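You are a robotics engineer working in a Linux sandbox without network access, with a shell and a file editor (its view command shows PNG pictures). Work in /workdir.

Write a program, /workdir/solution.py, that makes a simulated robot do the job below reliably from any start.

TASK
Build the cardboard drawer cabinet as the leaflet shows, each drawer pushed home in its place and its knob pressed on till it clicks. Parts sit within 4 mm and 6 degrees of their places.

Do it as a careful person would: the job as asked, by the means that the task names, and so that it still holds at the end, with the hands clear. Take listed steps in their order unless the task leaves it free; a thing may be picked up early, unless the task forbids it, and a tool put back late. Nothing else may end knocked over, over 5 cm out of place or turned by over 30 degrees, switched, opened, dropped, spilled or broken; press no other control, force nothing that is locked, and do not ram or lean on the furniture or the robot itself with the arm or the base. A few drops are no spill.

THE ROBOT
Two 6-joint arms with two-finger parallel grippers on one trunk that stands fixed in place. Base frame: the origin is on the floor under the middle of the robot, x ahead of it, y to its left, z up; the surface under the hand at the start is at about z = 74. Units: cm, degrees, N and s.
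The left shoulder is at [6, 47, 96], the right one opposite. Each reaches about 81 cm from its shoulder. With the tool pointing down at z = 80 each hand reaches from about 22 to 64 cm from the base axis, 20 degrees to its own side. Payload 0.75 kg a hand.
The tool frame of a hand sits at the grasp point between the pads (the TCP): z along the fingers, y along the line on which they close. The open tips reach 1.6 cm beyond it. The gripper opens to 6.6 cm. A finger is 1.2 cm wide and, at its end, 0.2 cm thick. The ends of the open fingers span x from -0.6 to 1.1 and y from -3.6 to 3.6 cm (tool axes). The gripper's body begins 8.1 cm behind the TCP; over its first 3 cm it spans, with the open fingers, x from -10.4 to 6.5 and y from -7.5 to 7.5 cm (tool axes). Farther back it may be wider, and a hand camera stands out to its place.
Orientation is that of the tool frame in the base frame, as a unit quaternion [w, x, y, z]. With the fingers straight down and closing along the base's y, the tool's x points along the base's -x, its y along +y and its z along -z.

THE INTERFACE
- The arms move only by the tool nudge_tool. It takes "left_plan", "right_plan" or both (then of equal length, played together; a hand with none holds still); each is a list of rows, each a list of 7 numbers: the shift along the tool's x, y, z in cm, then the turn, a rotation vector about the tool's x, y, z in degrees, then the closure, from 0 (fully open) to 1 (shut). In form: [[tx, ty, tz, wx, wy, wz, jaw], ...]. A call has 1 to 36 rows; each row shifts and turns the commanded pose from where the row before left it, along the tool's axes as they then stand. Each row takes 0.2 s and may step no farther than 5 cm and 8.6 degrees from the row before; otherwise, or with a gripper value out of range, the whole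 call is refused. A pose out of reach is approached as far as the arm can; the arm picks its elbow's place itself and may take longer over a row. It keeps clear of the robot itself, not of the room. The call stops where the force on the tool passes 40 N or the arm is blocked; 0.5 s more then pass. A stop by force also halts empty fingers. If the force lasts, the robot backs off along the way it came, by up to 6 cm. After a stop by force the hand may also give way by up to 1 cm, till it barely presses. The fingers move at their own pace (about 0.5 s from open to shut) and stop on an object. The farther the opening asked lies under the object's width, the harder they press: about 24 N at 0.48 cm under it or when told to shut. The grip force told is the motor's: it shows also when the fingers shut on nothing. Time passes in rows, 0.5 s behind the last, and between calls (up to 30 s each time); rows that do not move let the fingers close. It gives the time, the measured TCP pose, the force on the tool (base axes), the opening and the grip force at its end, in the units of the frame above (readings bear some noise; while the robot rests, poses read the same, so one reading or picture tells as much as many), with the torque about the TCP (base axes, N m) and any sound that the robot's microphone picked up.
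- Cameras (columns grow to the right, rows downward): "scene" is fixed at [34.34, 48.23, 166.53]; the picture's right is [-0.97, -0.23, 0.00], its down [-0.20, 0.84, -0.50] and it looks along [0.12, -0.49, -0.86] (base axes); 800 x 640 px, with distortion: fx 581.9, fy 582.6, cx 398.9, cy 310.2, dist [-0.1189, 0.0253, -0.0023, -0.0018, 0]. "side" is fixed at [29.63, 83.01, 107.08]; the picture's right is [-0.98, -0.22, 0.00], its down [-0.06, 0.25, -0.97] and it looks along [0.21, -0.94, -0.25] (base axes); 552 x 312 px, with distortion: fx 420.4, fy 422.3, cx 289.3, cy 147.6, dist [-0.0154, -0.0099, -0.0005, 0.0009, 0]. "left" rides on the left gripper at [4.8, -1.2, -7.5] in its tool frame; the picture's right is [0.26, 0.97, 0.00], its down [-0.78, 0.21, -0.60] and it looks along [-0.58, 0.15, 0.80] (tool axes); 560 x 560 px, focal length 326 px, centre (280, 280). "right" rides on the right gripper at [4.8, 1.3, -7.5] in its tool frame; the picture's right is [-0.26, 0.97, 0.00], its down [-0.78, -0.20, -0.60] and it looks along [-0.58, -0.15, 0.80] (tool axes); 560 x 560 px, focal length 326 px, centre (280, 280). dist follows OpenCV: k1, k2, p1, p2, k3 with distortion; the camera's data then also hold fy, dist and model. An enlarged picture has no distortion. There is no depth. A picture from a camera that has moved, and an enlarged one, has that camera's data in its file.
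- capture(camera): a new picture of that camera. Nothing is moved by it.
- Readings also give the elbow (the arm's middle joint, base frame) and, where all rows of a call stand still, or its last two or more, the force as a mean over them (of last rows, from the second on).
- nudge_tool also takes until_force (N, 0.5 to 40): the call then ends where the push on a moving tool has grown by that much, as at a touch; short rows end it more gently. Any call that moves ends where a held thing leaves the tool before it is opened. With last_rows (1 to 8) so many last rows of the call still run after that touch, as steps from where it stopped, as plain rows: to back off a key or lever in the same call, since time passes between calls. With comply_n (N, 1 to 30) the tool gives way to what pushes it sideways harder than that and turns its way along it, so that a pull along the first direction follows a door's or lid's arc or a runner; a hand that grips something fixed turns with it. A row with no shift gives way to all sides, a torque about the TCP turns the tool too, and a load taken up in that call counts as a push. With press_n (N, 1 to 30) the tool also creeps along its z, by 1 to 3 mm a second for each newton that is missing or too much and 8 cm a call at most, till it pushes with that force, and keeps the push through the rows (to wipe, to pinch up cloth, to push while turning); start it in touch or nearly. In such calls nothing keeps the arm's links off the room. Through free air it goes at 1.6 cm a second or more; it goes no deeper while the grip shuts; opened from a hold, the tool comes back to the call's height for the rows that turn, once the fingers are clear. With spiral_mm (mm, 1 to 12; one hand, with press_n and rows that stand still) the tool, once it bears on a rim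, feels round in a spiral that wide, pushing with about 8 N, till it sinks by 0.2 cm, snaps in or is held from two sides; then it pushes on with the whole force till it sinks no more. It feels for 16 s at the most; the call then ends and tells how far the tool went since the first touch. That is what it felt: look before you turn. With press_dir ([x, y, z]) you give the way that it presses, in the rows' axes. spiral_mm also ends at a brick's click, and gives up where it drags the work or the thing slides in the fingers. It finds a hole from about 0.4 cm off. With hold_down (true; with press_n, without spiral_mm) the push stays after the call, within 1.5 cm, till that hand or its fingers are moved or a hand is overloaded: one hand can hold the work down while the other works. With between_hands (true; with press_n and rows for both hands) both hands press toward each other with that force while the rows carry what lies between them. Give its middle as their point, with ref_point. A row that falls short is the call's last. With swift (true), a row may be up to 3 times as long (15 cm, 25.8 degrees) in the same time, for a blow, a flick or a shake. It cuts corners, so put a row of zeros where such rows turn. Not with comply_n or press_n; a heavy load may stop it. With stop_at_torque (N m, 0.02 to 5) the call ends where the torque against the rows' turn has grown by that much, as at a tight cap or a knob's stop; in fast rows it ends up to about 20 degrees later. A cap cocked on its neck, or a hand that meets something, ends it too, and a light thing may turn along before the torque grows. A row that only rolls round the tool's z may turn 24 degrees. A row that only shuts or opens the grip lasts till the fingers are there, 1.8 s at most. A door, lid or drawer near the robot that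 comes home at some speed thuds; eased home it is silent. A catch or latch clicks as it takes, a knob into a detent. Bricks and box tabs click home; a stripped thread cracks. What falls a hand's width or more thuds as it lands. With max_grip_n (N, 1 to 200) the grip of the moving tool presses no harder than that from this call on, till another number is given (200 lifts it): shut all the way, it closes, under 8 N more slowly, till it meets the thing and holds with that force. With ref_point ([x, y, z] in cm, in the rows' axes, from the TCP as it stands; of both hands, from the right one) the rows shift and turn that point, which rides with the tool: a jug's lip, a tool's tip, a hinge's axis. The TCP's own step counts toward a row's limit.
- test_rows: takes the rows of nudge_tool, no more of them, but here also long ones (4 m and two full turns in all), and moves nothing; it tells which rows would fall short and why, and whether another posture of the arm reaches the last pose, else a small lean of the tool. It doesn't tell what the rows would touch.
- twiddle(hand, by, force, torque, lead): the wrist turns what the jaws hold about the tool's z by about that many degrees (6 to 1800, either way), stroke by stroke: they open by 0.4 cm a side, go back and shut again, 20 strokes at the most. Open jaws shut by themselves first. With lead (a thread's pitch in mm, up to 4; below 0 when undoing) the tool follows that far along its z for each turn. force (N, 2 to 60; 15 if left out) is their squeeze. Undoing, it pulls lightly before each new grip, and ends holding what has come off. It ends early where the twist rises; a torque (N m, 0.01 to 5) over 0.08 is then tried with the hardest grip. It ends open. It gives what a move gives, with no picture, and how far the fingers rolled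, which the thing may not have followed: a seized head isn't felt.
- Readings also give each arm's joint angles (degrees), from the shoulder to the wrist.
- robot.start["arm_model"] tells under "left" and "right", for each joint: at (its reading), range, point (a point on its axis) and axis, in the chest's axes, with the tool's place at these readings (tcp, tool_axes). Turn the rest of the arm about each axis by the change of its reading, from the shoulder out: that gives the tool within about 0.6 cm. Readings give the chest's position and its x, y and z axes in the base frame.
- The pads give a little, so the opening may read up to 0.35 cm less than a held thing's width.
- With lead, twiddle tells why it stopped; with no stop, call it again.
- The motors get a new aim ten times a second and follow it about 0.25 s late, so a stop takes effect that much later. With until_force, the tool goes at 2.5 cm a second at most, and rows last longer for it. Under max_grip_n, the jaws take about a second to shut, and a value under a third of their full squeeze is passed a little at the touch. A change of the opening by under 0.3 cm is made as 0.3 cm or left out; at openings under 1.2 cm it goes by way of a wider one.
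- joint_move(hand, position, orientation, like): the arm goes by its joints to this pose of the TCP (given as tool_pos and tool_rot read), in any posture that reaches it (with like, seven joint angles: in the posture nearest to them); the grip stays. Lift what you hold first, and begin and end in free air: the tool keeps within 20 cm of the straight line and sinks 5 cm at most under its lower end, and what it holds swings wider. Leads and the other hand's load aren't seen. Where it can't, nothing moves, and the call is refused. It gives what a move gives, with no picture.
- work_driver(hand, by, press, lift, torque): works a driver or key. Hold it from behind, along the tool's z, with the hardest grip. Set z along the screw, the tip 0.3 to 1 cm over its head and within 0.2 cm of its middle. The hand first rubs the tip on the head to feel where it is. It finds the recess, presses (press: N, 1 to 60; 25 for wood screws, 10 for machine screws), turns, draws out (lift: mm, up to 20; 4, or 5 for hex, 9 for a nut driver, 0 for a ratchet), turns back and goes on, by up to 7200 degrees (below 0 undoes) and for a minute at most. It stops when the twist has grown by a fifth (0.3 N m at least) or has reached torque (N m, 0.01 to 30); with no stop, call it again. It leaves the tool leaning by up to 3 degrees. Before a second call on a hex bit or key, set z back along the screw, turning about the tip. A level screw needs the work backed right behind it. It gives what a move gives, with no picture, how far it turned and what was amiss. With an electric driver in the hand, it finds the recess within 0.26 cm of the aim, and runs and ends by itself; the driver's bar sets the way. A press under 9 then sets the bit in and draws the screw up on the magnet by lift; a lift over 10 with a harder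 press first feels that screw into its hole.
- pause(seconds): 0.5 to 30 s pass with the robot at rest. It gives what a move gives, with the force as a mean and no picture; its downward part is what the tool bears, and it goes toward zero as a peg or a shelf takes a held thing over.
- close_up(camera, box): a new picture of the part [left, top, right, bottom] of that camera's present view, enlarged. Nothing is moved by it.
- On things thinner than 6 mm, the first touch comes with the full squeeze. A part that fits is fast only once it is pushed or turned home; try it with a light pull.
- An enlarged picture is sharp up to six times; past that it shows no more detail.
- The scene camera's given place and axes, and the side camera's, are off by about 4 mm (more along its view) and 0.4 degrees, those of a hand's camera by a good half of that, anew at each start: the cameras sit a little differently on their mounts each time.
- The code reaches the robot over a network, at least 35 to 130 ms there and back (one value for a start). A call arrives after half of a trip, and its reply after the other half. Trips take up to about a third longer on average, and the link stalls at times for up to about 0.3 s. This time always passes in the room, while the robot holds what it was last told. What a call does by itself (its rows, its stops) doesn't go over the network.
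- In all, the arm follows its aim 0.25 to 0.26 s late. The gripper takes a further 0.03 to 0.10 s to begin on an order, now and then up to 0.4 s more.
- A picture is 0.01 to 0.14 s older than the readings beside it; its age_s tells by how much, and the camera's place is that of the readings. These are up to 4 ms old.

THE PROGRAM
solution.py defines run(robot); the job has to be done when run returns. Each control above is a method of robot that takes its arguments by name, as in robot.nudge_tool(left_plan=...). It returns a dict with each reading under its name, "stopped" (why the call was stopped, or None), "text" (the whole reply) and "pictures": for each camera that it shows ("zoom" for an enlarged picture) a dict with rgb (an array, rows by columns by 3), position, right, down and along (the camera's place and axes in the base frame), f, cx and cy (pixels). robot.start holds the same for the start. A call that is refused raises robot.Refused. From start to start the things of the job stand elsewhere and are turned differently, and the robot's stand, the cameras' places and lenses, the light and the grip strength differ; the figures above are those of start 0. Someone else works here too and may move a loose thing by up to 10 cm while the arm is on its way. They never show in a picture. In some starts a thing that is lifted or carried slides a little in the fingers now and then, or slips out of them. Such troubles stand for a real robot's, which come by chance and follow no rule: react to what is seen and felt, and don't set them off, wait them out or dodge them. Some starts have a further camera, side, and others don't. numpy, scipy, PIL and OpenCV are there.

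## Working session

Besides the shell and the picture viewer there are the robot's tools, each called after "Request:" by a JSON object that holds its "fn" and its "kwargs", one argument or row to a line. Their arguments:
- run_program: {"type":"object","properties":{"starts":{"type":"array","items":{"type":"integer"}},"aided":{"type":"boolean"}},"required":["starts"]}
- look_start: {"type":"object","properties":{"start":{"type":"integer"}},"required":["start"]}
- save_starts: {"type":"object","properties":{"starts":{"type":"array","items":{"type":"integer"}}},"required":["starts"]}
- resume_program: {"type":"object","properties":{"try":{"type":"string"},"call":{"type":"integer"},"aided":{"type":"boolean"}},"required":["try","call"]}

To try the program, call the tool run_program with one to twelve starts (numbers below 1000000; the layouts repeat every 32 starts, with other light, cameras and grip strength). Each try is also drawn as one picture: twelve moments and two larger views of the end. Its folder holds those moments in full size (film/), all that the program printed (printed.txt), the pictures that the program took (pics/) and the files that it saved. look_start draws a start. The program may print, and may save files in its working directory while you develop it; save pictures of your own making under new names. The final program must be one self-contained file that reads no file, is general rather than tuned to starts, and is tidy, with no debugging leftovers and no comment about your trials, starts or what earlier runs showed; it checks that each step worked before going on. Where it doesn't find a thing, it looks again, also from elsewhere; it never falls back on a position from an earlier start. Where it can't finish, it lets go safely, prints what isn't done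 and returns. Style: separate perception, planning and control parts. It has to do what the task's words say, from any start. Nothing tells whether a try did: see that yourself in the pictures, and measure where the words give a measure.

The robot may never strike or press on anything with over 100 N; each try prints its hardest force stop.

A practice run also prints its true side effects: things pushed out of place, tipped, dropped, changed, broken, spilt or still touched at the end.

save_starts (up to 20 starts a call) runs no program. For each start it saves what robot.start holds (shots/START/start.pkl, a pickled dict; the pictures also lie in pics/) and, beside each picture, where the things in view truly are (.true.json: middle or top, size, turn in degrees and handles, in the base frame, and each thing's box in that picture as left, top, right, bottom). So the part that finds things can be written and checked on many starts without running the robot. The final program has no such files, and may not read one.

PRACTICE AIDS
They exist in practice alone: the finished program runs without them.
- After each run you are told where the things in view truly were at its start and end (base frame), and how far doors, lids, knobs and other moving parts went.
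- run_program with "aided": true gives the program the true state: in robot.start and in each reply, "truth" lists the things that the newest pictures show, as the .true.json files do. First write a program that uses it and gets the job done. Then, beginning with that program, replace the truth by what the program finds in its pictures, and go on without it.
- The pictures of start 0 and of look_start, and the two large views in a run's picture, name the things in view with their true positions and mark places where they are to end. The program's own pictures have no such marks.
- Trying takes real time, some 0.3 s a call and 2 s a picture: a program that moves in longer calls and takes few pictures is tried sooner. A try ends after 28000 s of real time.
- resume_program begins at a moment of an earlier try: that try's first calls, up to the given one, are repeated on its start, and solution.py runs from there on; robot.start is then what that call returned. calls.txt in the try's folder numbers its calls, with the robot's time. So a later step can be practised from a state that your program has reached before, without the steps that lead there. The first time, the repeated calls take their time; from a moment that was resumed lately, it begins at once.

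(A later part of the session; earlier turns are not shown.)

```bash
cd /workdir; cat src/b_parts.py; cat dev/hooks.py
```

```text
from a_geometry import *  # dev

# =============================================================================
# The kit and the robot's hands: shapes, grasps and the leaflet's steps
# The cabinet's axes: x to the right as seen from its front, y to its back, z up.
# =============================================================================

WOOD, CARD, DRAWER_CARD = (208, 184, 146), (146, 114, 76), (192, 165, 124)
WHITE, ORANGE, TEAL, DARK = (213, 214, 216), (190, 140, 98), (90, 126, 113), (38, 38, 40)
FRONTS = {"blue": (46, 93, 187), "green": (57, 139, 75), "red": (182, 53, 48), "yellow": (232, 191, 44), "white": WHITE}

TABLE_TOP, TRAY_TOP = 74.0, 74.6
FULL_OPENING, FINGERTIP = 6.6, np.array([0.3, 0.0, 1.57])
LOWER_FLOOR, UPPER_FLOOR, WALL_HEIGHT = 2.0, 8.2, 5.6
LOWER_WALLS, UPPER_WALLS = (-9.6, 0.0, 9.6), (-9.6, -3.2, 3.2, 9.6)
RAIL_SPAN, BACK_LINE, DECK_SHIFT, PEG_LENGTH, RACK_PITCH = (-4.535, 3.63), 4.48, -0.74, 0.72, 3.9
GENTLY = 4.0
HALF_TURNS = [np.eye(4), turn(X, 180), turn(Y, 180), turn(Z, 180)]


def finger_tips(opening):
    """The tapered ends of both fingers."""
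    solids = []
    for s in (-1, 1):
        y = opening / 2 + 0.05
        tip = [(-0.17, s * y, 1.57), (0.82, s * y, 1.57), (0.82, s * (y + 0.08), 1.57), (-0.17, s * (y + 0.08), 1.57)]
        root = [(-2.05, s * (y + 0.5), -3.86), (1.9, s * (y + 0.5), -3.86), (2.03, s * (y + 2.08), -3.86), (-2.05, s * (y + 2.08), -3.86)]
        solids.append(loft([tip, root], DARK))
    return solids


@functools.lru_cache(maxsize=200)
def hand_shape(opening):
    """A hand without its own small camera."""
    roots = [box((-2.6, 2.9), (s * (opening / 2 + 0.45), s * (opening / 2 + 2.7)), (-8.1, -3.8), DARK) for s in (-1, 1)]
    body = [box((-2.8, 2.8), (-7.5, 7.5), (-11, -8.1), DARK), box((-3, 3), (-3, 3), (-23, -11), DARK), box((-10.8, -3), (-2.4, 2.4), (-14.5, -9), DARK)]
    return Shape(finger_tips(opening) + roots + body)


CAMERA_SHAPE = Shape([box((2.8, 6.6), (-2.5, 2.5), (-9.8, -6.9), DARK)])
LINK_SHAPE = Shape([box((-3.4, 3.4), (-3.4, 3.4), (-3, 33), DARK)])


@functools.lru_cache(maxsize=200)
def hand_balls(side, opening):
    """Balls (x, y, z, radius) that enclose a hand; those far from the tips carry a safety margin."""
    balls = []
    for z in (1.45, 1.1, 0.7, 0.2, -0.4, -1.1, -1.9, -2.8, -3.8, -5.0, -6.3, -7.5):
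        back = min(1.57 - z, 6.2)
        inner, radius = opening / 2 + 0.06 * back, 0.11 + 0.155 * back
        low, high = -0.4 - 0.34 * back + radius, 0.9 + 0.2 * back + 0.9 * (z < -4) - radius
        balls += [(x, s * (inner + radius), z, radius) for x in np.linspace(low, high, 4 if z > 0 else 3) for s in (-1, 1)]
    body = [(x, y, -9.55, 1.75) for x in (-1.3, 1.3) for y in np.linspace(-6.1, 6.1, 6)]
    body += [(0, 0, -13, 3.0), (0, 0, -16.5, 3.4), (0, 0, -20, 4.0), (-5, 0, -13, 1.8)]
    body += [(x, y, z, 1.8) for x, z in ((-7.1, -11.9), (-9.2, -11.0)) for y in (-1, 1)]
    across = 1.25 if side == "right" else -1.25
    body += [(5.3, across, -8.2, 1.3), (3.6, across, -9, 1.0)]
    return np.vstack([balls, np.array(body) + [0, 0, 0, 0.6]])


@dataclass(eq=False)
class Grasp:
    """The tool's pose in a part's axes, the width between the fingers, their opening before, and how poor a choice it is."""

    pose: np.ndarray
    width: float
    opening: float
    cost: float
    squeeze: float = 200.0


def pinches(tip, closing, approach, tilts, width, cost=0.0, gap=0.9, rise=0.0, squeeze=200.0, by_corner=False):
    """Grasps with the fingertips at a point and the hand swung about the closing line.
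    Tilted tips are lifted off a floor by rise, or have their lower corner at the point."""
    grasps = []
    for tilt, way in itertools.product(tilts, (1, -1)):
        point = np.array(tip) - approach * rise * abs(math.sin(tilt * DEG))
        T = frame(point, rotation(closing * tilt * DEG) @ approach, way * closing)
        T = T @ pose(-FINGERTIP - by_corner * np.clip(1.3 * T[:3, 0] @ approach, -0.45, 0.45) * X)
        grasps.append(Grasp(T, width, min(width + 2 * gap, FULL_OPENING), cost + (tilt / 60) ** 2, squeeze))
    return grasps


class Model:
    """A thing to look for: its shape, the sides that can point up when it rests, and the moves after which it looks much the same."""

    def __init__(self, name, solids, ups, lookalikes=()):
        self.name, self.shape = name, Shape(solids)
        self.rests = [self.resting(unit(up)) for up in ups]
        self.lookalikes = [pose(self.shape.middle) @ move @ pose(-self.shape.middle) for move in lookalikes]
        points = np.concatenate([np.linspace(a, b, 2 + int(np.linalg.norm(b - a))) for a, b in self.shape.ends])
        self.points = points[np.unique(np.round(points / 0.9), axis=0, return_index=True)[1]]

    def resting(self, up):
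        """The pose in which it rests over the origin of a level top."""
        T = inverse(frame(self.shape.middle, up, Y if abs(up[1]) < 0.8 else np.cross(up, X)))
        return shift(z=-apply(T, self.shape.vertices)[:, 2].min()) @ T


class Kind(Model):
    """A sort of part, with its grasps, the turns that leave it the same, and the side that tells it from its look-alikes."""

    def __init__(self, name, solids, grasps, ups, lookalikes=(), telling=Z, symmetries=(np.eye(4),)):
        super().__init__(name, solids, ups, lookalikes)
        self.telling, self.symmetries = telling, list(symmetries)
        self.grasps = [replace(g, pose=S @ g.pose) for g in grasps if self.leaves_room(g) for S in self.symmetries]
        distinct = np.unique([np.round(g.pose, 2).ravel() + 0.0 for g in self.grasps], axis=0, return_index=True)[1]
        self.grasps = [self.grasps[i] for i in sorted(distinct)]
        self.grasp_poses = np.array([g.pose for g in self.grasps])
        self.grasp_costs = np.array([g.cost for g in self.grasps])
        twins = [np.abs((inverse(S) @ self.grasp_poses)[:, None] - self.grasp_poses).sum((2, 3)).argmin(1) for S in self.symmetries]
        self.twins = {grasp: [(S, self.grasps[twin[i]]) for S, twin in zip(self.symmetries, twins)] for i, grasp in enumerate(self.grasps)}

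    def leaves_room(self, grasp):
        balls = hand_balls("right", grasp.opening)
        return np.all(self.shape.clearance(apply(grasp.pose, balls[:, :3])) > balls[:, 3] - 0.05)


def rail(inner, outward, base, height, axis, span):
    """A strip beside a slot, chamfered toward it; a height below 0 hangs down."""
    top, outer = base + height, inner + 0.41 * outward
    outline = [(inner, base), (outer, base), (outer, top), (outer - 0.17 * outward, top), (inner, top - math.copysign(0.38, height))]
    return prism(outline, axis, span, WOOD)


def slots(middles, base, height, axis=1, span=RAIL_SPAN):
    return [rail(middle + 0.335 * s, s, base, height, axis, span) for middle in middles for s in (-1, 1)]


def wall_slots(middles, floor):
    return slots(middles, floor, 1.1) + [rail(-5.045, -1, floor, 0.84, 0, (x - 0.3, x + 0.3)) for x in middles]


def plinth_kind():
    solids = [box((-10.6, 10.6), (-5.655, 5.655), (0.3, LOWER_FLOOR), WOOD), *wall_slots(LOWER_WALLS, LOWER_FLOOR)]
    solids.append(rail(BACK_LINE + 0.335, 1, LOWER_FLOOR, 1.41, 0, (-10, 10)))
    for s in (-1, 1):
        solids.append(rail(BACK_LINE - 0.335, -1, LOWER_FLOOR, 1.41, 0, (1.3 * s, 8.28 * s)))
        solids.append(rail(10 * s, s, LOWER_FLOOR, 1.1, 1, (BACK_LINE - 0.3, BACK_LINE + 0.3)))
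    return Kind("plinth", solids, pinches((0, 0.1, LOWER_FLOOR + 0.08), X, -Z, range(-40, 41, 10), 1.49, rise=0.7), [Z], [turn(Z, 180)])


def panel_kind(name, length, height, places):
    """A wall or the back: x across its thickness, y along it."""
    grasps = []
    for y in places:
        grasps += pinches((0, y, height / 2 - 1.9), X, -Z, range(-60, 61, 15), 0.6, 0.25 * y)
    grasps += pinches((0, length / 2 - 2.2, 0), X, -Y, (-30, 0, 30), 0.6, 1.0)
    if height < FULL_OPENING - 0.6:
        grasps += [g for y in (0, 2.4) for g in pinches((-0.18, y, 0), Z, -X, (-15, 0, 15), height, 2 + 0.3 * y, rise=0.5, squeeze=GENTLY)]
    solids = [fluted(box((-0.3, 0.3), (-length / 2, length / 2), (-height / 2, height / 2), CARD), 2)]
    return Kind(name, solids, grasps, [Z, X], symmetries=HALF_TURNS)


def deck_kind():
    solids = [fluted(box((-10.5, 10.5), (DECK_SHIFT - 4.8, DECK_SHIFT + 4.8), (0, 0.6), CARD), 1), *wall_slots(UPPER_WALLS, 0.6), *slots(LOWER_WALLS, 0, -0.7)]
    grasps = []
    for x in UPPER_WALLS:
        grasps += pinches((x, DECK_SHIFT, 0.68), X, -Z, range(-45, 46, 15), 1.49, 0.5 * abs(x) - 1.6, rise=0.7)
    for x in LOWER_WALLS:
        grasps += pinches((x, DECK_SHIFT, -0.08), X, Z, (-20, 0, 20), 1.49, 1 + 0.3 * abs(x), rise=0.7)
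    for s in (-1, 1):
        grasps += [g for x in (-6.4, 6.4) for g in pinches((x, DECK_SHIFT + 2.8 * s, 0.3), Z, -s * Y, (-30, 0, 30), 0.6, 2.0)]
    return Kind("deck", solids, grasps, [Z, -Z], [turn(Z, 180)])


def roof_kind():
    solids = [fluted(box((-10.6, 10.6), (-5.66, 5.66), (0, 0.6), CARD, ends=WHITE), 1), box((-4.14, 4.14), (-0.67, 0.67), (1.6, 2.65), ORANGE)]
    solids += [box((2.53 * s, 3.46 * s), (-0.53, 0.53), (0.6, 1.6), ORANGE) for s in (-1, 1)]
    solids += slots(UPPER_WALLS, 0, -0.7) + slots([BACK_LINE], 0, -0.7, 0, (-10, 10))
    grasps = pinches((0, 0, 1.45), Y, -Z, range(-60, 61, 10), 1.34)
    for s in (-1, 1):
        grasps += pinches((3.2 * s, -0.5, -0.08), X, Z, (-20, 0, 20), 1.49, 2.0, rise=0.7)
        grasps += pinches((6.4 * s, -3.6, 0.3), Z, Y, (-30, 0, 30), 0.6, 2.5)
    return Kind("roof", solids, grasps, [Z, (0, 0.35, -1), (0, -0.35, -1)], [turn(Z, 180)], -Z)


def drawer_kind(colour, width):
    """A drawer's origin is at the foot of its peg."""
    half, body = width / 2, width / 2 - 0.47
    rear = [(body, 8.1), (body - 0.3, 8.4), (0.3 - body, 8.4), (-body, 8.1)]
    solids = [box((-half, half), (0, 0.34), (-2.58, 2.58), FRONTS[colour]), prism([(-body, 0.34), (body, 0.34), *rear], 2, (-2.6, -2.35), DRAWER_CARD)]
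    solids += [box((s * body, s * (body - 0.25)), (0.34, 8.1), (-2.35, 1.8), DRAWER_CARD) for s in (-1, 1)]
    solids += [prism(rear, 2, (-2.6, 1.8), DRAWER_CARD), lathe([(0.24, 0), (0.24, 0.58), (0.16, PEG_LENGTH)], ORANGE, 10).placed(turn(X, 90))]
    grasps = []
    for roll in range(-60, 91, 30):
        grasps += pinches((0, -0.1, 0), rotation(Y * roll * DEG) @ X, Y, (-40, -30, -15, 0, 15, 30, 40), 0.48, abs(roll) / 150, gap=0.7, by_corner=True)
    grasps += [g for x in (0, -0.3 * width, 0.3 * width) for g in pinches((x, 0.17, 0.9), Y, -Z, (-30, 0, 30), 0.34, 2.0, gap=0.7)]
    grasps += pinches((0, 8.25, 0.2), Y, -Z, (-30, 0, 30), 0.3, 2.0, gap=0.7)
    for s in (-1, 1):
        grasps += pinches((s * (body - 0.125), 4.2, 0.2), X, -Z, range(-45, 46, 15), 0.25, 1.5, gap=0.7)
        grasps += pinches((s * (body - 1.6), 4.2, -0.4), Z, -s * X, range(-45, 46, 15), 4.4, 4.0, squeeze=GENTLY)
    if width < FULL_OPENING - 0.6:
        for tip, approach in (((0, 4.2, -0.6), Z), ((0, 4.2, -0.2), -Z), ((0, 6.2, -0.4), -Y)):
            grasps += pinches(tip, X, approach, range(-45, 46, 15), 2 * body, 4.0, squeeze=GENTLY)
    lookalikes = [turn(Y, angle) for angle in ((90, 180, 270) if width < FULL_OPENING else (180,))]
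    return Kind(colour + " drawer", solids, grasps, [-Y, Z, (0, -0.1, -1), (1, -0.06, 0), (-1, -0.06, 0)], lookalikes)


def knob_kind():
    """A knob's origin is at the mouth of its hole."""
    solids = [lathe([(0.61, 0), (0.61, 0.93)], ORANGE, 16), lathe([(0.86, 0.93), (0.86, 1.65), (0.78, 1.82), (0.61, 1.9)], ORANGE, 16)]
    grasps = []
    for tilt in range(0, 136, 15):
        approach = rotation(X * tilt * DEG) @ -Z
        grasps += pinches(1.3 * Z + 0.75 * approach, X, approach, [0], 1.72, (tilt / 60) ** 2, gap=0.7)
    for tilt in (90, 135, 180):
        approach = rotation(X * tilt * DEG) @ -Z
        grasps += pinches(0.3 * Z + 0.4 * approach, X, approach, [0], 1.22, 2.0, gap=0.7)
    return Kind("knob", solids, grasps, [Z, -Z, Y], [turn(X, 180)], X, [turn(Z, a) for a in range(0, 360, 30)])


PLINTH, DECK, ROOF, KNOB = plinth_kind(), deck_kind(), roof_kind(), knob_kind()
WALL, BACK = panel_kind("wall", 9.0, WALL_HEIGHT, (0, 1.7, 3.3)), panel_kind("back", 19.8, 11.8, (0, 2.5, 5))
DRAWERS = {colour: drawer_kind(colour, 8.7 if colour in ("blue", "green") else 5.5) for colour in FRONTS}
RACKED = [(WALL, shift(RACK_PITCH * n, 0, WALL_HEIGHT / 2)) for n in range(-3, 4)] + [(BACK, shift(0, 10, 5.9) @ turn(Z, 90))]
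RACK = Model("rack", [solid.placed(T) for kind, T in RACKED for solid in kind.shape.solids], [Z], [shift(RACK_PITCH), shift(-RACK_PITCH)])


@dataclass(eq=False)
class Place:
    """Where a part belongs, in the axes of the part that it sits on (the host; None for the plinth).
    Each entry is a way in, as shifts from that pose: where it begins, where to look, the last point in free air, and where the hand lets go."""

    name: str
    kind: Kind
    pose: np.ndarray
    entries: list
    host: "Place" = None

    @property
    def host_pose(self):
        """The host's pose on the plinth."""
        return np.eye(4) if self.host is None else self.host.host_pose @ self.host.pose


def leaflet():
    """The places in the order of the leaflet's steps."""
    def walls(level, xs, floor, host):
        entry = [(0, -2.5, 7.0), (0, -0.6, 2.8), (0, -0.08, 1.6), (0, -0.08, 0)]
        return [Place(f"{level} wall {n + 1}", WALL, shift(x, -0.42, floor + WALL_HEIGHT / 2), [entry], host) for n, x in enumerate(xs)]

    def drawer(colour, x, floor, host):
        entries = [[(0, -11.5, 2.5), (0, -10.4, 0.5), (0, -9.5, 0.4), (0, -short, 0.03)] for short in (2.8, 3.9)]
        return Place(colour + " drawer", DRAWERS[colour], shift(x, RAIL_SPAN[0] - 0.34, floor + 2.6), entries, host)

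    back = Place("back", BACK, shift(0, BACK_LINE, LOWER_FLOOR + 5.9) @ turn(Z, 90), [[(0, 0, 5.5), (0, 0, 3.0), (0, 0, 1.8), (0, 0, 0)]])
    deck = Place("deck", DECK, shift(z=UPPER_FLOOR - 0.6), [[(0, -3.0, 5.0), (0, -0.7, 2.3), (0, -0.03, 1.1), (0, -0.03, 0)]])
    roof = Place("roof", ROOF, shift(z=UPPER_FLOOR + WALL_HEIGHT), [[(0, 0, 4.5), (0, 0, 2.3), (0, 0, 1.1), (0, -0.05, 0)]])
    drawers = [drawer(colour, x, LOWER_FLOOR, None) for colour, x in (("blue", -4.8), ("green", 4.8))]
    drawers += [drawer(colour, x, 0.6, deck) for colour, x in (("red", -6.4), ("yellow", 0), ("white", 6.4))]
    entry = [(0, -5.0, 1.0), (0, -2.4, 0), (0, -PEG_LENGTH - 0.35, 0), (0, 0, 0)]
    knobs = [Place(colour + " knob", KNOB, turn(X, 90), [entry], host) for colour, host in zip(FRONTS, drawers)]
    return [back, *walls("lower", LOWER_WALLS, LOWER_FLOOR, None), deck, *walls("upper", UPPER_WALLS, 0.6, deck), roof, *drawers, *knobs]


LEAFLET = leaflet()
TOWS = [g for x in LOWER_WALLS for g in pinches((x, -0.4, LOWER_FLOOR + 0.08), X, -Z, range(-50, 51, 10), 1.49, rise=0.7)]
PUSHES = pinches((0, 0, 0), X, Y, range(-60, 61, 10), 2.8, gap=0, rise=0.55)
HOLDING_SPOTS = np.array([(x, -3.6, 0.6) for x in (-6.4, -3.2, 0, 3.2, 6.4)])
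"""development only: logging, overlays, checkpoints"""
import sys,pickle,time,os,traceback,builtins
sys.path.insert(0,'/workdir/src'); sys.path.insert(0,'/workdir/dev')
import numpy as np, cv2
np.set_printoptions(linewidth=200,suppress=True,precision=2)
LOG=None
class Done(Exception): pass
S={'n':0,'truth':None,'t':0,'calls':0}
def log(*a):
    print(*a,file=LOG or sys.stdout,flush=True)
def overlay(M,view,items,name,scale=1.3):
    im=np.clip(view.rgb*view.gains,0,255)[:,:,::-1]; im=(255*(im/255.)**.7).astype(np.uint8)
    scale=scale if view.size[0]<700 else 1
    im=cv2.resize(im,None,fx=scale,fy=scale,interpolation=cv2.INTER_CUBIC)
    for k,(o,col) in enumerate(items):
        for p in (o+.5)*scale-.5: cv2.circle(im,(int(p[0]*16),int(p[1]*16)),12,col,-1,cv2.LINE_AA,4)
    cv2.imwrite(name,im,[cv2.IMWRITE_JPEG_QUALITY,88])
def registry(M,robot):
    R={'robot':robot}
    for k in [M.PLINTH,M.DECK,M.ROOF,M.KNOB,M.WALL,M.BACK,*M.DRAWERS.values()]:
        R[k.name]=k; R[k.name+'/shape']=k.shape
    for p in M.LEAFLET: R['place/'+p.name]=p
    return R
def save(M,robot,obj,name):
    ids={id(v):k for k,v in registry(M,robot).items()}
    class P(pickle.Pickler):
        def persistent_id(s,o): return ids.get(id(o))
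        def reducer_override(s,o):
            if isinstance(o,M.View):
                d=dict(o.__dict__); d['levels']=[]; d.pop('pic',None); d.pop('items',None)
                if not S.get('images'): d['rgb']=None
                return object.__new__,(M.View,),d
            return NotImplemented
    with open(name,'wb') as f: P(f).dump(obj)
def load(M,robot,name):
    R=registry(M,robot)
    class U(pickle.Unpickler):
        def persistent_load(s,k): return R[k]
    with open(name,'rb') as f: return U(f).load()
def describe(route):
    if route is None: return 'NONE'
    def g(s):
        T=s.hand.arm.kinematics.tool(s.angles[1]); return '%s w%.2f tilt%d c%.1f%s'%(s.hand.side[0],s.grasp.width,np.degrees(np.arccos(-T[2,2])),s.cost,'F' if s.angles[1,4]<0 else '')
    return ' | '.join(st.action+' '+','.join(g(s) for s in st.strokes)+(str(st.strokes[0].part[:3,3].round()) if st.action in('hand over','put down') else '') for st in route)
def truth_report(M):
    tr=S['truth'] or []; pl=[t for t in tr if 'plinth' in t['name']]
    if not pl: return
    B=M.flat_pose(*pl[0]['centre'][:2],74,pl[0]['yaw']); out=[]
    for t in tr:
        p=M.apply(M.inverse(B),t['centre'])
        if t is not pl[0] and abs(p[0])<11.5 and abs(p[1])<9: out.append('%s%s y%.0f t%.0f'%(t['name'].replace('cabinet ','').replace(' drawer','').split()[-1],p.round(1),(t['yaw']-pl[0]['yaw']+90)%180-90,t['tilt']))
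    log('  TRUTH plinth',pl[0]['centre'],pl[0]['yaw'],'; '.join(out))
def install(M,robot):
    global LOG
    LOG=open('log.txt','a'); os.makedirs('o',exist_ok=True); S['truth']=robot.start.get('truth'); S['t0']=time.time()
    shoot,sight,accept,send,settle=M.Eyes.shoot,M.Eyes.sight,M.Eyes.accept,M.Arm.send,M.Arm.settle
    for nm in ('capture','close_up','nudge_tool','pause','twiddle','test_rows','joint_move'):
        def wrap(f):
            def g(**k):
                r=f(**k); S['calls']+=1; S['reply']=r
                if r.get('pictures'): S['truth']=r.get('truth'); S['pic']=list(r['pictures'].values())[0]
                return r
            return g
        setattr(robot,nm,wrap(getattr(robot,nm)))
    def shoot2(self,camera,*a,**k):
        v=shoot(self,camera,*a,**k)
        if v is not None: S['n']+=1; v.n=S['n']; v.items=[]; v.pic=S['pic']; v.call=S['calls']; overlay(M,v,[],'o/%03d.jpg'%v.n)
        return v
    def sight2(self,view,thing,*a,**k):
        T0,sl=self.world.belief.relative(self.world.cameras[view.camera],thing); D=self.world.belief.doubt(sl)
        t=time.time(); s=sight(self,view,thing,*a,**k); d=M.step_between(T0@M.pose(thing.shape.middle),s.fit.pose@M.pose(thing.shape.middle))
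        name=thing.place.name if thing.place else thing.kind.name
        if s.in_view or not thing.loose: log('   #%d %s %s%s%s s%.2f n%d c%.2f'%(view.n,view.camera,name,'(held)' if isinstance(thing.parent,M.Hand) else '',' wide' if a and a[0] is not None else '',s.fit.support,s.fit.count,s.colour),'ok' if s.found else 'NO' if s.in_view else '--',d[:3],(d[3:]/M.DEG).round(1))
        if s.in_view:
            bl=M.in_the_way(thing.shape,T0,self.blockers(view,thing))
            view.items.append((M.outline_of(view,thing.shape,s.fit.pose,bl,count=1000,spacing=4).pixels,(255,0,255) if s.found else (0,0,255)))
            overlay(M,view,view.items,'o/%03d.jpg'%view.n)
            if S.get('keep'): pickle.dump(dict(pic=view.pic,camera=view.camera,gains=view.gains,pose=view.pose,solids=[x.__dict__ for x in thing.shape.solids],T=T0,D=D,bl=[([x.__dict__ for x in b.solids],T) for b,T in bl],name=name),open('o/%03d_%s.pkl'%(view.n,name.replace(' ','_')),'wb'))
        return s
    def accept2(self,*a,**k):
        s=accept(self,*a,**k)
        if s>25: log('      surprise %.0f'%s)
        return s
    def send2(self,poses,**k):
        q0=self.q; send(self,poses,**k); r=S['reply']; S['t']=r['time_s']; self.command=self.kinematics.nearest(self.aim,self.q)
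        if S.get('q') is not None: print(S['calls'],self.side,'err0',(q0-S['q'])/M.DEG,'err',(self.q-S['q'])/M.DEG,'cmd',(self.command-S['q'])/M.DEG,'sense',self.sense.round(),file=open('settle.txt','a'))
        print(S['calls'],self.side,'n',len(poses),'q',(self.q/M.DEG).round(1),'dq',((self.q-q0)/M.DEG).round(1),'lead',((self.command-self.q)/M.DEG).round(1),'at',self.read[:3,3].round(1),'F',r[self.side+'_ft_force'],file=open('moves.txt','a'))
        extra=[l for l in r['text'].split('\n') if l and not l.startswith(('time_s','left_','right_','left joints','right joints','chest','stops so far','stopped in'))]
        if r['stopped'] or extra: log('   t=%.0f'%r['time_s'],self.side,'STOP' if r['stopped'] else '',r['stopped'] or '',' | '.join(extra)[:300])
        return r
    def settle2(self,q,within,W,*a,**k):
        S['q']=q; c=S['calls']; m0=np.linalg.norm(W@self.kinematics.jacobian(q)@(q-self.q)); m=settle(self,q,within,W,*a,**k)
        S['q']=None; log('    settle %.2f -> %.2f in %d'%(m0,m,S['calls']-c)); return m
    M.Eyes.shoot,M.Eyes.sight,M.Eyes.accept,M.Arm.send,M.Arm.settle=shoot2,sight2,accept2,send2,settle2
    def trace(cls,name,after=None,indent=' '):
        f=getattr(cls,name,None)
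        if f is None: return
        def g(self,*a,**k):
            log('%s%s'%(indent,name),*[x.name if hasattr(x,'name') else x.side if hasattr(x,'side') else x.kind.name if hasattr(x,'kind') else '' for x in a],'t=%.0f call=%d real=%.0f'%(S['t'],S['calls'],time.time()-S['t0']))
            r=f(self,*a,**k)
            if after: after(self,r,*a)
            return r
        setattr(cls,name,g)
    for n in ('pick','tow','hand_over','put_down','fit','tell_direction','push_home','straighten','set_aside'): trace(M.Skills,n)
    trace(M.Skills,'post_watcher',lambda s,r,*a:log('    watcher',r,s.world.cameras[r[0]].pose[:3,3].round()),'  ')
    for n in ('hunt','visit','calibrate','find_cabinet'): trace(M.Scout,n)
    trace(M.Skills,'close_on',lambda s,r,h,t,g:log('    shut %.2f of %.2f off'%(h.arm.opening,g.width),(t.local@g.pose)[:3,3]),'  ')
    trace(M.Skills,'inspect',lambda s,r,t,*a:log('    built at',t.local[:3,3]),'  ')
    measure=M.Eyes.measure
    def measure2(self,views,thing,leeway):
        S['m']=S.get('m',0)+1
        if views: save(M,robot,(self,views,thing,leeway),'m/%03d_%s_%d.pkl'%(views[0].n,thing.kind.name.replace(' ','_'),S['m']))
        return measure(self,views,thing,leeway)
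    M.Eyes.measure=measure2; os.makedirs('m',exist_ok=True)
    route=M.Planner.route
    def route2(self,*a,**k):
        t=time.time(); r=route(self,*a,**k); log('  route',describe(r),'%.1fs'%(time.time()-t)); return r
    M.Planner.route=route2
    adopt=M.Eyes.adopt
    def adopt2(self,kind,T,cov,margin,views):
        log('  found',kind.name,M.apply(T,kind.shape.middle).round(1),'margin %.0f'%margin); return adopt(self,kind,T,cov,margin,views)
    M.Eyes.adopt=adopt2
    init=M.Setback.__init__
    def init2(self,*a): log('!! SETBACK',*a,'t=%.0f call=%d'%(S['t'],S['calls'])); init(self,*a)
    M.Setback.__init__=init2
    attempt=M.Job.attempt
    def attempt2(self,name,action):
        short=name.replace('fit the ','').replace(' the ',' ')
        if short in S.get('stop',()) or self.tries[name]>=S['patience']: raise Done
        log('==',short,'t=%.0f call=%d real=%.0f'%(S['t'],S['calls'],time.time()-S['t0']))
        save(M,robot,(self,S['calls'],S['n']),'ck_%s_%d.pkl'%(short.replace(' ','_'),S['calls']))
        try: return attempt(self,name,action)
        finally:
            truth_report(M); log('  BELIEF',' '.join('%s%s'%(t.place.name.replace(' drawer',''),M.offset_of(t)) for t in self.world.built() if not t.firm))
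    M.Job.attempt=attempt2
    bear=M.Arm.bear
    def bear2(self,q,tq):
        bear(self,q,tq); r=S['reply']; log('    bear',self.side,'lead',(tq/M.STIFFNESS/M.DEG).round(1),'moved',M.apply(self.read,M.FINGERTIP)-M.apply(self.kinematics.tool(q),M.FINGERTIP),'turned',(M.step_between(self.kinematics.tool(q),self.read)[3:]/M.DEG).round(1),'F',r[self.side+'_ft_force']); return r
    M.Arm.bear=bear2
    advance=M.Skills.advance
    def advance2(self,ins,*p):
        S['adv',ins.place.name]=S.get(('adv',ins.place.name),0)+1
        if S['adv',ins.place.name]>S['advances']: raise Done
        log('   advance from',(M.inverse(ins.host.pose)@ins.thing.pose-ins.stroke.part)@np.append(ins.front,1),'call=%d'%S['calls']); advance(self,ins,*p)
        log('   advanced to',(M.inverse(ins.host.pose)@ins.thing.pose-ins.stroke.part)@np.append(ins.front,1),'turn',(M.step_between(ins.stroke.part,M.inverse(ins.host.pose)@ins.thing.pose)[3:]/M.DEG).round(1),'short %.2f'%ins.short_of(ins.release),'asked',p[0])
    M.Skills.advance=advance2
    return S
def run(M,robot,resume=None,stop=(),keep=False,then=None,patience=6,advances=16):
    install(M,robot); S['patience']=patience; S['advances']=advances; S['stop']=stop; S['keep']=keep
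    try:
        if resume:
            job,S['calls'],S['n']=load(M,robot,resume)
            if then: return then(job)
            job.work(); job.wind_up()
        else: M.run(robot)
    except Done: pass
    except Exception: log(traceback.format_exc()); print(traceback.format_exc()[-600:])
    log('END t=%.0f calls=%d real=%.0f'%(S['t'],S['calls'],time.time()-S['t0']))
```

```bash
cd /workdir; cat dev/kn.py; python dev/kn.py 025 | cut -c1-170 | head -70; ls runs/025_start6/ | grep ck_ | tr '\n' ' '
```

```text
import sys,re,glob
for f in sorted(glob.glob('/workdir/runs/%s*/log.txt'%sys.argv[1])):
    name=None; out={}
    for l in open(f):
        if l.startswith('== '): name=' '.join(l.split()[1:3])
        if name and 'knob' in name:
            v=lambda: [float(x) for x in re.search(r'\[(.*?)\]',l).group(1).split()]
            if 'advance from' in l: a=v()
            if 'advanced to' in l:
                b=v(); out.setdefault(name,[]).append('ok' if b[1]>-0.55 else '(%d,%d>%d,%d)'%(a[0]*100,a[2]*100,b[0]*100,b[2]*100))
    print(f.split('/')[-2],' | '.join(k[0]+' '+' '.join(x[:6])+(' +%d'%(len(x)-6) if len(x)>6 else '') for k,x in out.items()))
025_start10 b (1,1>-17,14) (0,-5>-19,19) ok | g ok | r (1,-4>-3,-7) ok | y ok | w (-1,-9>-19,35) (1,7>-19,38) (4,3>-21,22) ok
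025_start11 b ok ok (4,13>-4,7) (-3,-6>-6,2) ok
025_start13 
025_start18 b ok | g ok | r (7,0>5,0) (5,-3>2,4) (-5,4>4,5) (-1,-3>-28,5) (-5,-5>-15,-8) ok | y (-3,-3>-12,11) (1,3>-33,-7) (5,0>-27,31) (1,1>-28,-1) (0,-3>-25,10) (-2,-3
025_start2 
025_start21 b (11,-5>-42,11) (-6,-8>-30,11) (6,-4>-25,6) (1,2>-32,0) (11,-15>-28,4) (-1,-3>-9,-3) | g ok | r ok | y ok | w ok
025_start25 
025_start27 b (1,4>-21,8) (-4,3>-21,0) ok | g (-3,-4>37,6) (-6,-3>38,-10) (6,18>18,-16) (3,-1>9,-14) ok | r (-1,-5>-10,18) ok | y ok | w ok
025_start4 b ok | g ok | r (10,10>-8,-21) ok | y (2,-1>-13,3) (-12,2>-25,8) (-2,-2>-27,-6) ok | w ok
025_start6 b ok | g (-4,6>-28,-15) (7,-1>-41,-12) (-7,-5>-42,-4) (-2,-5>-54,-9) (0,4>-39,-22) (3,1>-6,3) +24
025_start8 
025_start9 
ck_back_68.pkl ck_blue_drawer_508.pkl ck_blue_knob_942.pkl ck_deck_247.pkl ck_find_parts_0.pkl ck_green_drawer_608.pkl ck_green_knob_1003.pkl ck_green_knob_1334.pkl ck_green_knob_1693.pkl ck_lower_wall_1_114.pkl ck_lower_wall_2_150.pkl ck_lower_wall_3_187.pkl ck_push_blue_drawer_home_583.pkl ck_push_green_drawer_home_687.pkl ck_push_red_drawer_home_768.pkl ck_push_white_drawer_home_919.pkl ck_push_yellow_drawer_home_845.pkl ck_red_drawer_712.pkl ck_roof_462.pkl ck_set_out_plinth_31.pkl ck_upper_wall_1_284.pkl ck_upper_wall_2_320.pkl ck_upper_wall_3_365.pkl ck_upper_wall_4_406.pkl ck_white_drawer_871.pkl ck_yellow_drawer_791.pkl 
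```

```bash
cd /workdir; cat dev/ed.py; cat src/j_scout.py; grep -n "def heading" -A4 src/a_geometry.py; grep -n "def shifting_leeway" -A6 src/*.py | head -12
```

```text
def sub(f,a,b,n=1):
    f=f if f.startswith('/') else '/workdir/src/'+f
    s=open(f).read(); assert a in s,(f,a); open(f,'w').write(s.replace(a,b,n))
def cut(f,a,b,new=''):
    f=f if f.startswith('/') else '/workdir/src/'+f
    s=open(f).read(); i=s.index(a); j=len(s) if b is None else s.index(b,i); open(f,'w').write(s[:i]+new+s[j:])
from i_motion import *  # dev

# =============================================================================
# Control, part 3: taking the cameras round to find the parts
# =============================================================================

SPOTS = np.array([(x, y, TRAY_TOP + 1) for x in (32, 46, 60) for y in range(-52, 50, 16)])


def shifting_leeway(thing):
    """How far a resting part may have been nudged."""
    return resting_doubt(thing.kind, thing.pose, 1.0, 7, *((0.02, 0.1) if thing.kind is PLINTH else (0.3, 3)))


class Scout:
    def __init__(self, world, eyes, planner, motion):
        self.world, self.eyes, self.planner, self.motion = world, eyes, planner, motion

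    def survey(self):
        """Finds the parts, and learns on them how the arms and cameras truly stand."""
        world, eyes = self.world, self.eyes
        self.clear_view()
        tiles = eyes.overview(["scene"], WORK_AREA)
        world.table.take(tiles)
        eyes.look_for([model for model in self.sought() if model not in (WALL, BACK, KNOB)], tiles, WORK_AREA)
        if world.plinth is None:
            self.hunt(PLINTH)
        self.review(eyes.shots(eyes.fixed, [world.plinth]), [world.plinth])
        views = [view for hand in world.hands.values() for view in self.tour(hand)]
        for view in tiles:
            view.pose = world.cameras[view.camera].pose
        world.table = Table()
        world.table.take(tiles + views)
        for thing in world.loose():
            if thing.misses and thing is not world.plinth:
                world.forget(thing)
        eyes.look_for(self.sought(), tiles + views, WORK_AREA)
        world.lost = [kind for kind in world.missing() if kind is not KNOB]

    def sought(self):
        """The models of what is missing. As long as no panel is known, they are looked for as they stand in their rack."""
        missing = self.world.missing()
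        return [RACK] + [kind for kind in missing if kind not in (WALL, BACK)] if missing.count(WALL) + missing.count(BACK) == len(RACKED) else missing

    def tour(self, hand):
        """Views of all that lies on the hand's side of the table; while parts are missing, of all that is not bare there."""
        world, views, visited = self.world, self.calibrate(hand), [self.world.plinth.middle]
        waiting = [thing for thing in world.loose() if thing is not world.plinth and self.nearer_hand(thing.middle) is hand]
        while waiting:
            visited.append(np.mean([thing.middle for thing in waiting if np.linalg.norm(thing.middle - waiting[0].middle) < 17], axis=0))
            waiting = [thing for thing in waiting[1:] if np.linalg.norm(thing.middle - visited[-1]) > 12]
            views += self.visit(visited[-1])
        for spot in SPOTS if set(world.missing()) - {KNOB} or any(thing.misses for thing in world.loose()) else ():
            covered = not world.table.is_bare(spot + np.mgrid[-4:4:3j, -4:4:3j, 0:0:1j].reshape(3, -1).T).mean() > 0.6
            if covered and self.nearer_hand(spot) is hand and np.linalg.norm(spot - visited, axis=1).min() > 12:
                visited.append(spot)
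                views += self.visit(spot)
        self.motion.park(hand)
        return views

    def clear_view(self):
        for hand in self.world.hands.values():
            self.motion.park(hand)

    def nearer_hand(self, point):
        return self.world.hands["left" if point[1] > 0 else "right"]

    def calibrate(self, hand):
        """Looks at the plinth from three sides."""
        plinth, views = self.world.plinth, []
        toward = heading(hand.arm.kinematics.shoulder - plinth.middle)
        for distance, azimuths, elevations in ((26, (-20, 0, 20), (50, 60)), (19, (50, 70), (45, 60)), (22, (-50, -70), (45, 60))):
            angles = self.planner.viewpoint(hand, plinth.middle, distance, [toward + a for a in azimuths], elevations)
            if angles is not None:
                self.motion.go(hand, angles)
                views.append(self.eyes.shoot(hand.side))
                self.review(views[-1:], [plinth])
        return views

    def visit(self, spot):
        """The view (if there is one) of a spot from an empty hand; what is known to lie there is checked."""
        first = self.nearer_hand(spot)
        for hand in (first, self.planner.other(first)):
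            angles = self.planner.viewpoint(hand, spot, 27, elevations=(50, 65, 80)) if hand.load is None else None
            if angles is not None:
                self.motion.go(hand, angles, FULL_OPENING)
                views = [self.eyes.shoot(hand.side)]
                self.review(views, self.around(spot, 18))
                return views
        return []

    def around(self, point, radius):
        """The loose parts near a point, the nearest first."""
        gaps = {thing: np.linalg.norm(thing.middle - point) - 0.5 * thing.shape.radius for thing in self.world.loose()}
        return sorted((thing for thing in gaps if gaps[thing] < radius), key=gaps.get)

    def review(self, views, things):
        """Measures resting parts and counts how often in a row each was not there."""
        for thing in things:
            found = self.eyes.measure(views, thing, shifting_leeway(thing))
            thing.misses = 0 if found else thing.misses + (found is not None)

    def make_sure(self):
        """Takes another look at parts that were not where they were believed to be, and searches for those that are gone."""
        world = self.world
        if world.plinth.misses and world.plinth.loose:
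            self.find_cabinet()
        for thing in world.loose():
            if thing.misses and thing is not world.plinth:
                self.visit(thing.middle)
                if thing.misses > 1:
                    world.forget(thing)
        while world.lost:
            if (kind := world.lost.pop()) in world.missing():
                self.hunt(kind)

    def find_cabinet(self):
        plinth = self.world.plinth
        self.clear_view()
        area = np.clip(plinth.middle[:2] + [[-24], [24]], *WORK_AREA)
        self.eyes.find_cabinet(self.eyes.overview(["scene"], area), area)
        self.review(self.eyes.shots(self.eyes.fixed, [plinth]), [plinth])
        self.visit(plinth.middle)
        if plinth.misses:
            raise Setback("the cabinet is nowhere to be seen")

    def hunt(self, kind):
        """Searches for a missing part: first near where it was last seen, from afar and then with the hands' cameras."""
        world, eyes = self.world, self.eyes
        wanted, near = world.missing().count(kind), world.last_seen.get(kind)

        def found(views, area):
            eyes.look_for([RACK] if RACK in self.sought() and kind in (WALL, BACK) else [kind] * (wanted if kind is KNOB else 1), views, area)
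            return world.missing().count(kind) < wanted

        self.clear_view()
        for area in [WORK_AREA] if near is None else [np.clip(near[:2] + [[-16], [16]], *WORK_AREA), WORK_AREA]:
            tiles = eyes.overview(["scene"], area)
            self.review(tiles, world.loose())
            if found(tiles, area):
                return
        for spot in sorted(SPOTS, key=lambda spot: np.linalg.norm(spot - (SPOTS.mean(0) if near is None else near))):
            views = self.visit(spot)
            if views and found(views + tiles, np.clip(spot[:2] + [[-14], [14]], *WORK_AREA)):
                return
        raise Setback(f"the {kind.name} is nowhere to be seen")
91:def heading(vector):
92-    return math.degrees(math.atan2(vector[1], vector[0]))
93-
94-
95-def direction(degrees):
src/j_scout.py:10:def shifting_leeway(thing):
src/j_scout.py-11-    """How far a resting part may have been nudged."""
src/j_scout.py-12-    return resting_doubt(thing.kind, thing.pose, 1.0, 7, *((0.02, 0.1) if thing.kind is PLINTH else (0.3, 3)))
src/j_scout.py-13-
src/j_scout.py-14-
src/j_scout.py-15-class Scout:
src/j_scout.py-16-    def __init__(self, world, eyes, planner, motion):
```

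```bash
cd /workdir; grep -n "SETBACK\|^==\|route\|STOP\|^ put_down\|^ pick\|^ hand_over\|tell_dir" runs/025_start25/log.txt | sed -n '/== roof/,/== blue/p' | cut -c1-230 | head -30; grep -n "TRUTH" runs/025_start25/log.txt | sed -n '11,12p' | cut -c1-120
```

```text
1083:== roof t=641 call=450 real=1960
1084:  route pick l w1.34 tilt11 c0.1 | put down l w1.34 tilt10 c0.1,r w1.34 tilt0 c0.0[36. -4. 75.] | fit r w1.34 tilt0 c0.0 0.3s
1085: pick roof  t=641 call=450 real=1961
1093: tell_direction left t=656 call=459 real=1981
1094:  route put down l w1.34 tilt9 c0.1,r w1.34 tilt0 c0.0[36. -4. 75.] | fit r w1.34 tilt0 c0.0 0.2s
1095: put_down roof  t=659 call=460 real=1986
1099:   t=667 left STOP stopped in row 2 (left hand): the force on the tool passed its limit at 40 N (the readings are from after the stop); the commanded pose is now the measured one 
1101:!! SETBACK the left arm was stopped: stopped in row 2 (left hand): the force on the tool passed its limit at 40 N (the readings are from after the stop); the commanded pose is now the measured one t=667 call=466
1104:== roof t=667 call=466 real=2012
1105:  route put down l w1.34 tilt10 c0.1,r w1.34 tilt10 c0.1[36. -4. 75.] | fit r w1.34 tilt10 c0.0 0.1s
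1106: put_down roof  t=667 call=466 real=2012
1118:!! SETBACK a pose is out of the left arm's reach t=671 call=470
1121:== roof t=671 call=470 real=2027
1122:  route put down l w1.34 tilt9 c0.4,r w1.34 tilt20 c0.3[36. -4. 75.] | fit r w1.34 tilt20 c0.1 0.1s
1123: put_down roof  t=671 call=470 real=2027
1130:!! SETBACK a pose is out of the left arm's reach t=678 call=474
1133:== roof t=678 call=474 real=2045
1134:  route put down l w1.34 tilt9 c0.5,r w1.34 tilt29 c0.4[36. -4. 75.] | fit r w1.34 tilt30 c0.3 0.2s
1135: put_down roof  t=678 call=474 real=2045
1150:  route pick r w1.34 tilt30 c0.4 | fit r w1.34 tilt30 c0.3 0.2s
1151: pick roof  t=700 call=488 real=2087
1159:  route fit r w1.34 tilt30 c0.3 0.1s
1341:== blue drawer t=782 call=563 real=2295
1081:  TRUTH plinth [48.5, -14.1, 75.7] -142.0 wall[ 9.5 -0.5 11. ] y0 t0; wall[ 3.1 -0.4 11. ] y1 t0; wall[-3.2 -0.5 11
1102:  TRUTH plinth [48.5, -14.1, 75.7] -142.0 wall[ 9.1 -0.  11. ] y0 t0; wall[ 2.8 -0.  11. ] y0 t0; wall[-3.6 -0.1 11
```

```bash
cd /workdir; sed -n '1094,1118p' runs/025_start25/log.txt | cut -c1-200; awk '$1>=460 && $1<=471' runs/025_start25/moves.txt | cut -c1-220
```

```text
  route put down l w1.34 tilt9 c0.1,r w1.34 tilt0 c0.0[36. -4. 75.] | fit r w1.34 tilt0 c0.0 0.2s
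 put_down roof  t=659 call=460 real=1986
   #233 left roof(held) s0.58 n135 c0.75 ok [-0.01 -0.02 -0.  ] [-0.1  0.2 -0.2]
   #234 scene roof(held) s0.60 n132 c0.80 ok [-0.    0.04 -0.01] [ 0.6 -0.   0.2]
   #235 side roof(held) s0.56 n429 c0.47 ok [ 0.05  0.04 -0.02] [-0.2  0.  -0.1]
   t=667 left STOP stopped in row 2 (left hand): the force on the tool passed its limit at 40 N (the readings are from after the stop); the commanded pose is now the measured one 
    settle 2.43 -> 2.43 in 1
!! SETBACK the left arm was stopped: stopped in row 2 (left hand): the force on the tool passed its limit at 40 N (the readings are from after the stop); the commanded pose is now the measured one t=6
  TRUTH plinth [48.5, -14.1, 75.7] -142.0 wall[ 9.1 -0.  11. ] y0 t0; wall[ 2.8 -0.  11. ] y0 t0; wall[-3.6 -0.1 11. ] y0 t0; wall[-10.1  -0.1  11. ] y0 t0; wall[ 9.4 -0.3  4.8] y0 t4; wall[-0.2 -0.3 
  BELIEF deck[-0.06 -0.02 -0.02] back[-0.09  0.06  0.01]
== roof t=667 call=466 real=2012
  route put down l w1.34 tilt10 c0.1,r w1.34 tilt10 c0.1[36. -4. 75.] | fit r w1.34 tilt10 c0.0 0.1s
 put_down roof  t=667 call=466 real=2012
   #236 left roof(held) s0.16 n144 c0.65 NO [-0.07  0.06 -0.09] [ 0.5 -2.4  0.5]
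   #237 scene roof(held) s0.12 n133 c0.80 NO [0.   0.05 0.02] [-0.1 -1.8  1.4]
   #238 side roof(held) s0.05 n430 c0.11 NO [ 0.01  0.12 -0.09] [ 0.4 -0.2 -1. ]
   #238 side roof(held) s0.14 n426 c0.11 NO [0.04 0.04 0.09] [ 2.5  3.9 -3.4]
   #236 left roof(held) s0.58 n158 c0.67 ok [0.24 0.03 0.14] [  1.8 -19.3  -0.3]
   #237 scene roof(held) s0.80 n151 c0.85 ok [ 0.03 -0.01  0.01] [ 0.6 -0.2  0.2]
   #238 side roof(held) s0.52 n231 c0.76 ok [ 0.03  0.01 -0.14] [-0.9 -0.3  0.1]
   #237 scene roof(held) s0.75 n135 c0.81 ok [0.23 0.04 0.15] [ 3.4 -8.4  3.1]
   #238 side roof(held) s0.06 n433 c0.08 NO [-0.03  0.    0.03] [-0.2  0.3  0.2]
   #236 left roof(held) s0.31 n150 c0.64 ok [-0.17  0.06 -0.18] [-1.  -0.4 -1.1]
   #237 scene roof(held) s0.75 n136 c0.81 ok [0.01 0.01 0.01] [ 0.3 -0.   0.2]
!! SETBACK a pose is out of the left arm's reach t=671 call=470
460 right n 10 q [  4.3 -39.5 116.7   1.4  83.7   2.7] dq [-23.6 -22.5 -22.4 -36.4  58.3  40.1] lead [ 0.3 -0.  -0.7 -0.4  0.5  0.3] at [ 27.2 -44.9 110.8] F [1.2, 1.4, -1.2]
461 left n 12 q [-59.   48.3  54.7  -0.4  69.3  22. ] dq [-27.9  28.8 -60.4  10.5  25.7 -50.4] lead [-0.2  0.   0.4  0.4 -0.4 -0.6] at [35.9 -3.  85. ] F [-4.5, 7.1, -0.1]
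465 left n 9 q [-58.9  50.7  58.4  -1.3  61.4  22.5] dq [-0.   2.9  2.9 -0.7 -7.3  0.4] lead [-0.2  2.1  1.6 -0.3 -1.8  0.4] at [36.  -3.4 80.9] F [-7.2, 13.3, 25.6]
466 left n 2 q [-59.   50.8  58.3  -1.1  61.3  22.3] dq [-0.1  0.1 -0.2  0.1 -0.1 -0.2] lead [-0.  -0.1  0.1  0.  -0.1 -0.1] at [36.  -3.5 80.9] F [-0.4, -0.6, 2.7]
467 left n 13 q [-59.1  49.8  56.4  -1.7  67.1  23.1] dq [-0.1 -1.  -1.9 -0.6  5.8  0.8] lead [-0.1  0.3 -0.   0.2 -0.6 -0.1] at [35.3 -3.  82.6] F [-3.0, 6.6, 0.9]
471 left n 21 q [-62.8  50.7  50.9  10.2  74.5 134.7] dq [ -3.8   1.4  -6.4  12.    8.  111.4] lead [-0.5  0.6 -0.7  0.4  0.2  0.3] at [35.5 -2.9 84.7] F [-3.0, 7.6, -0.7]
```

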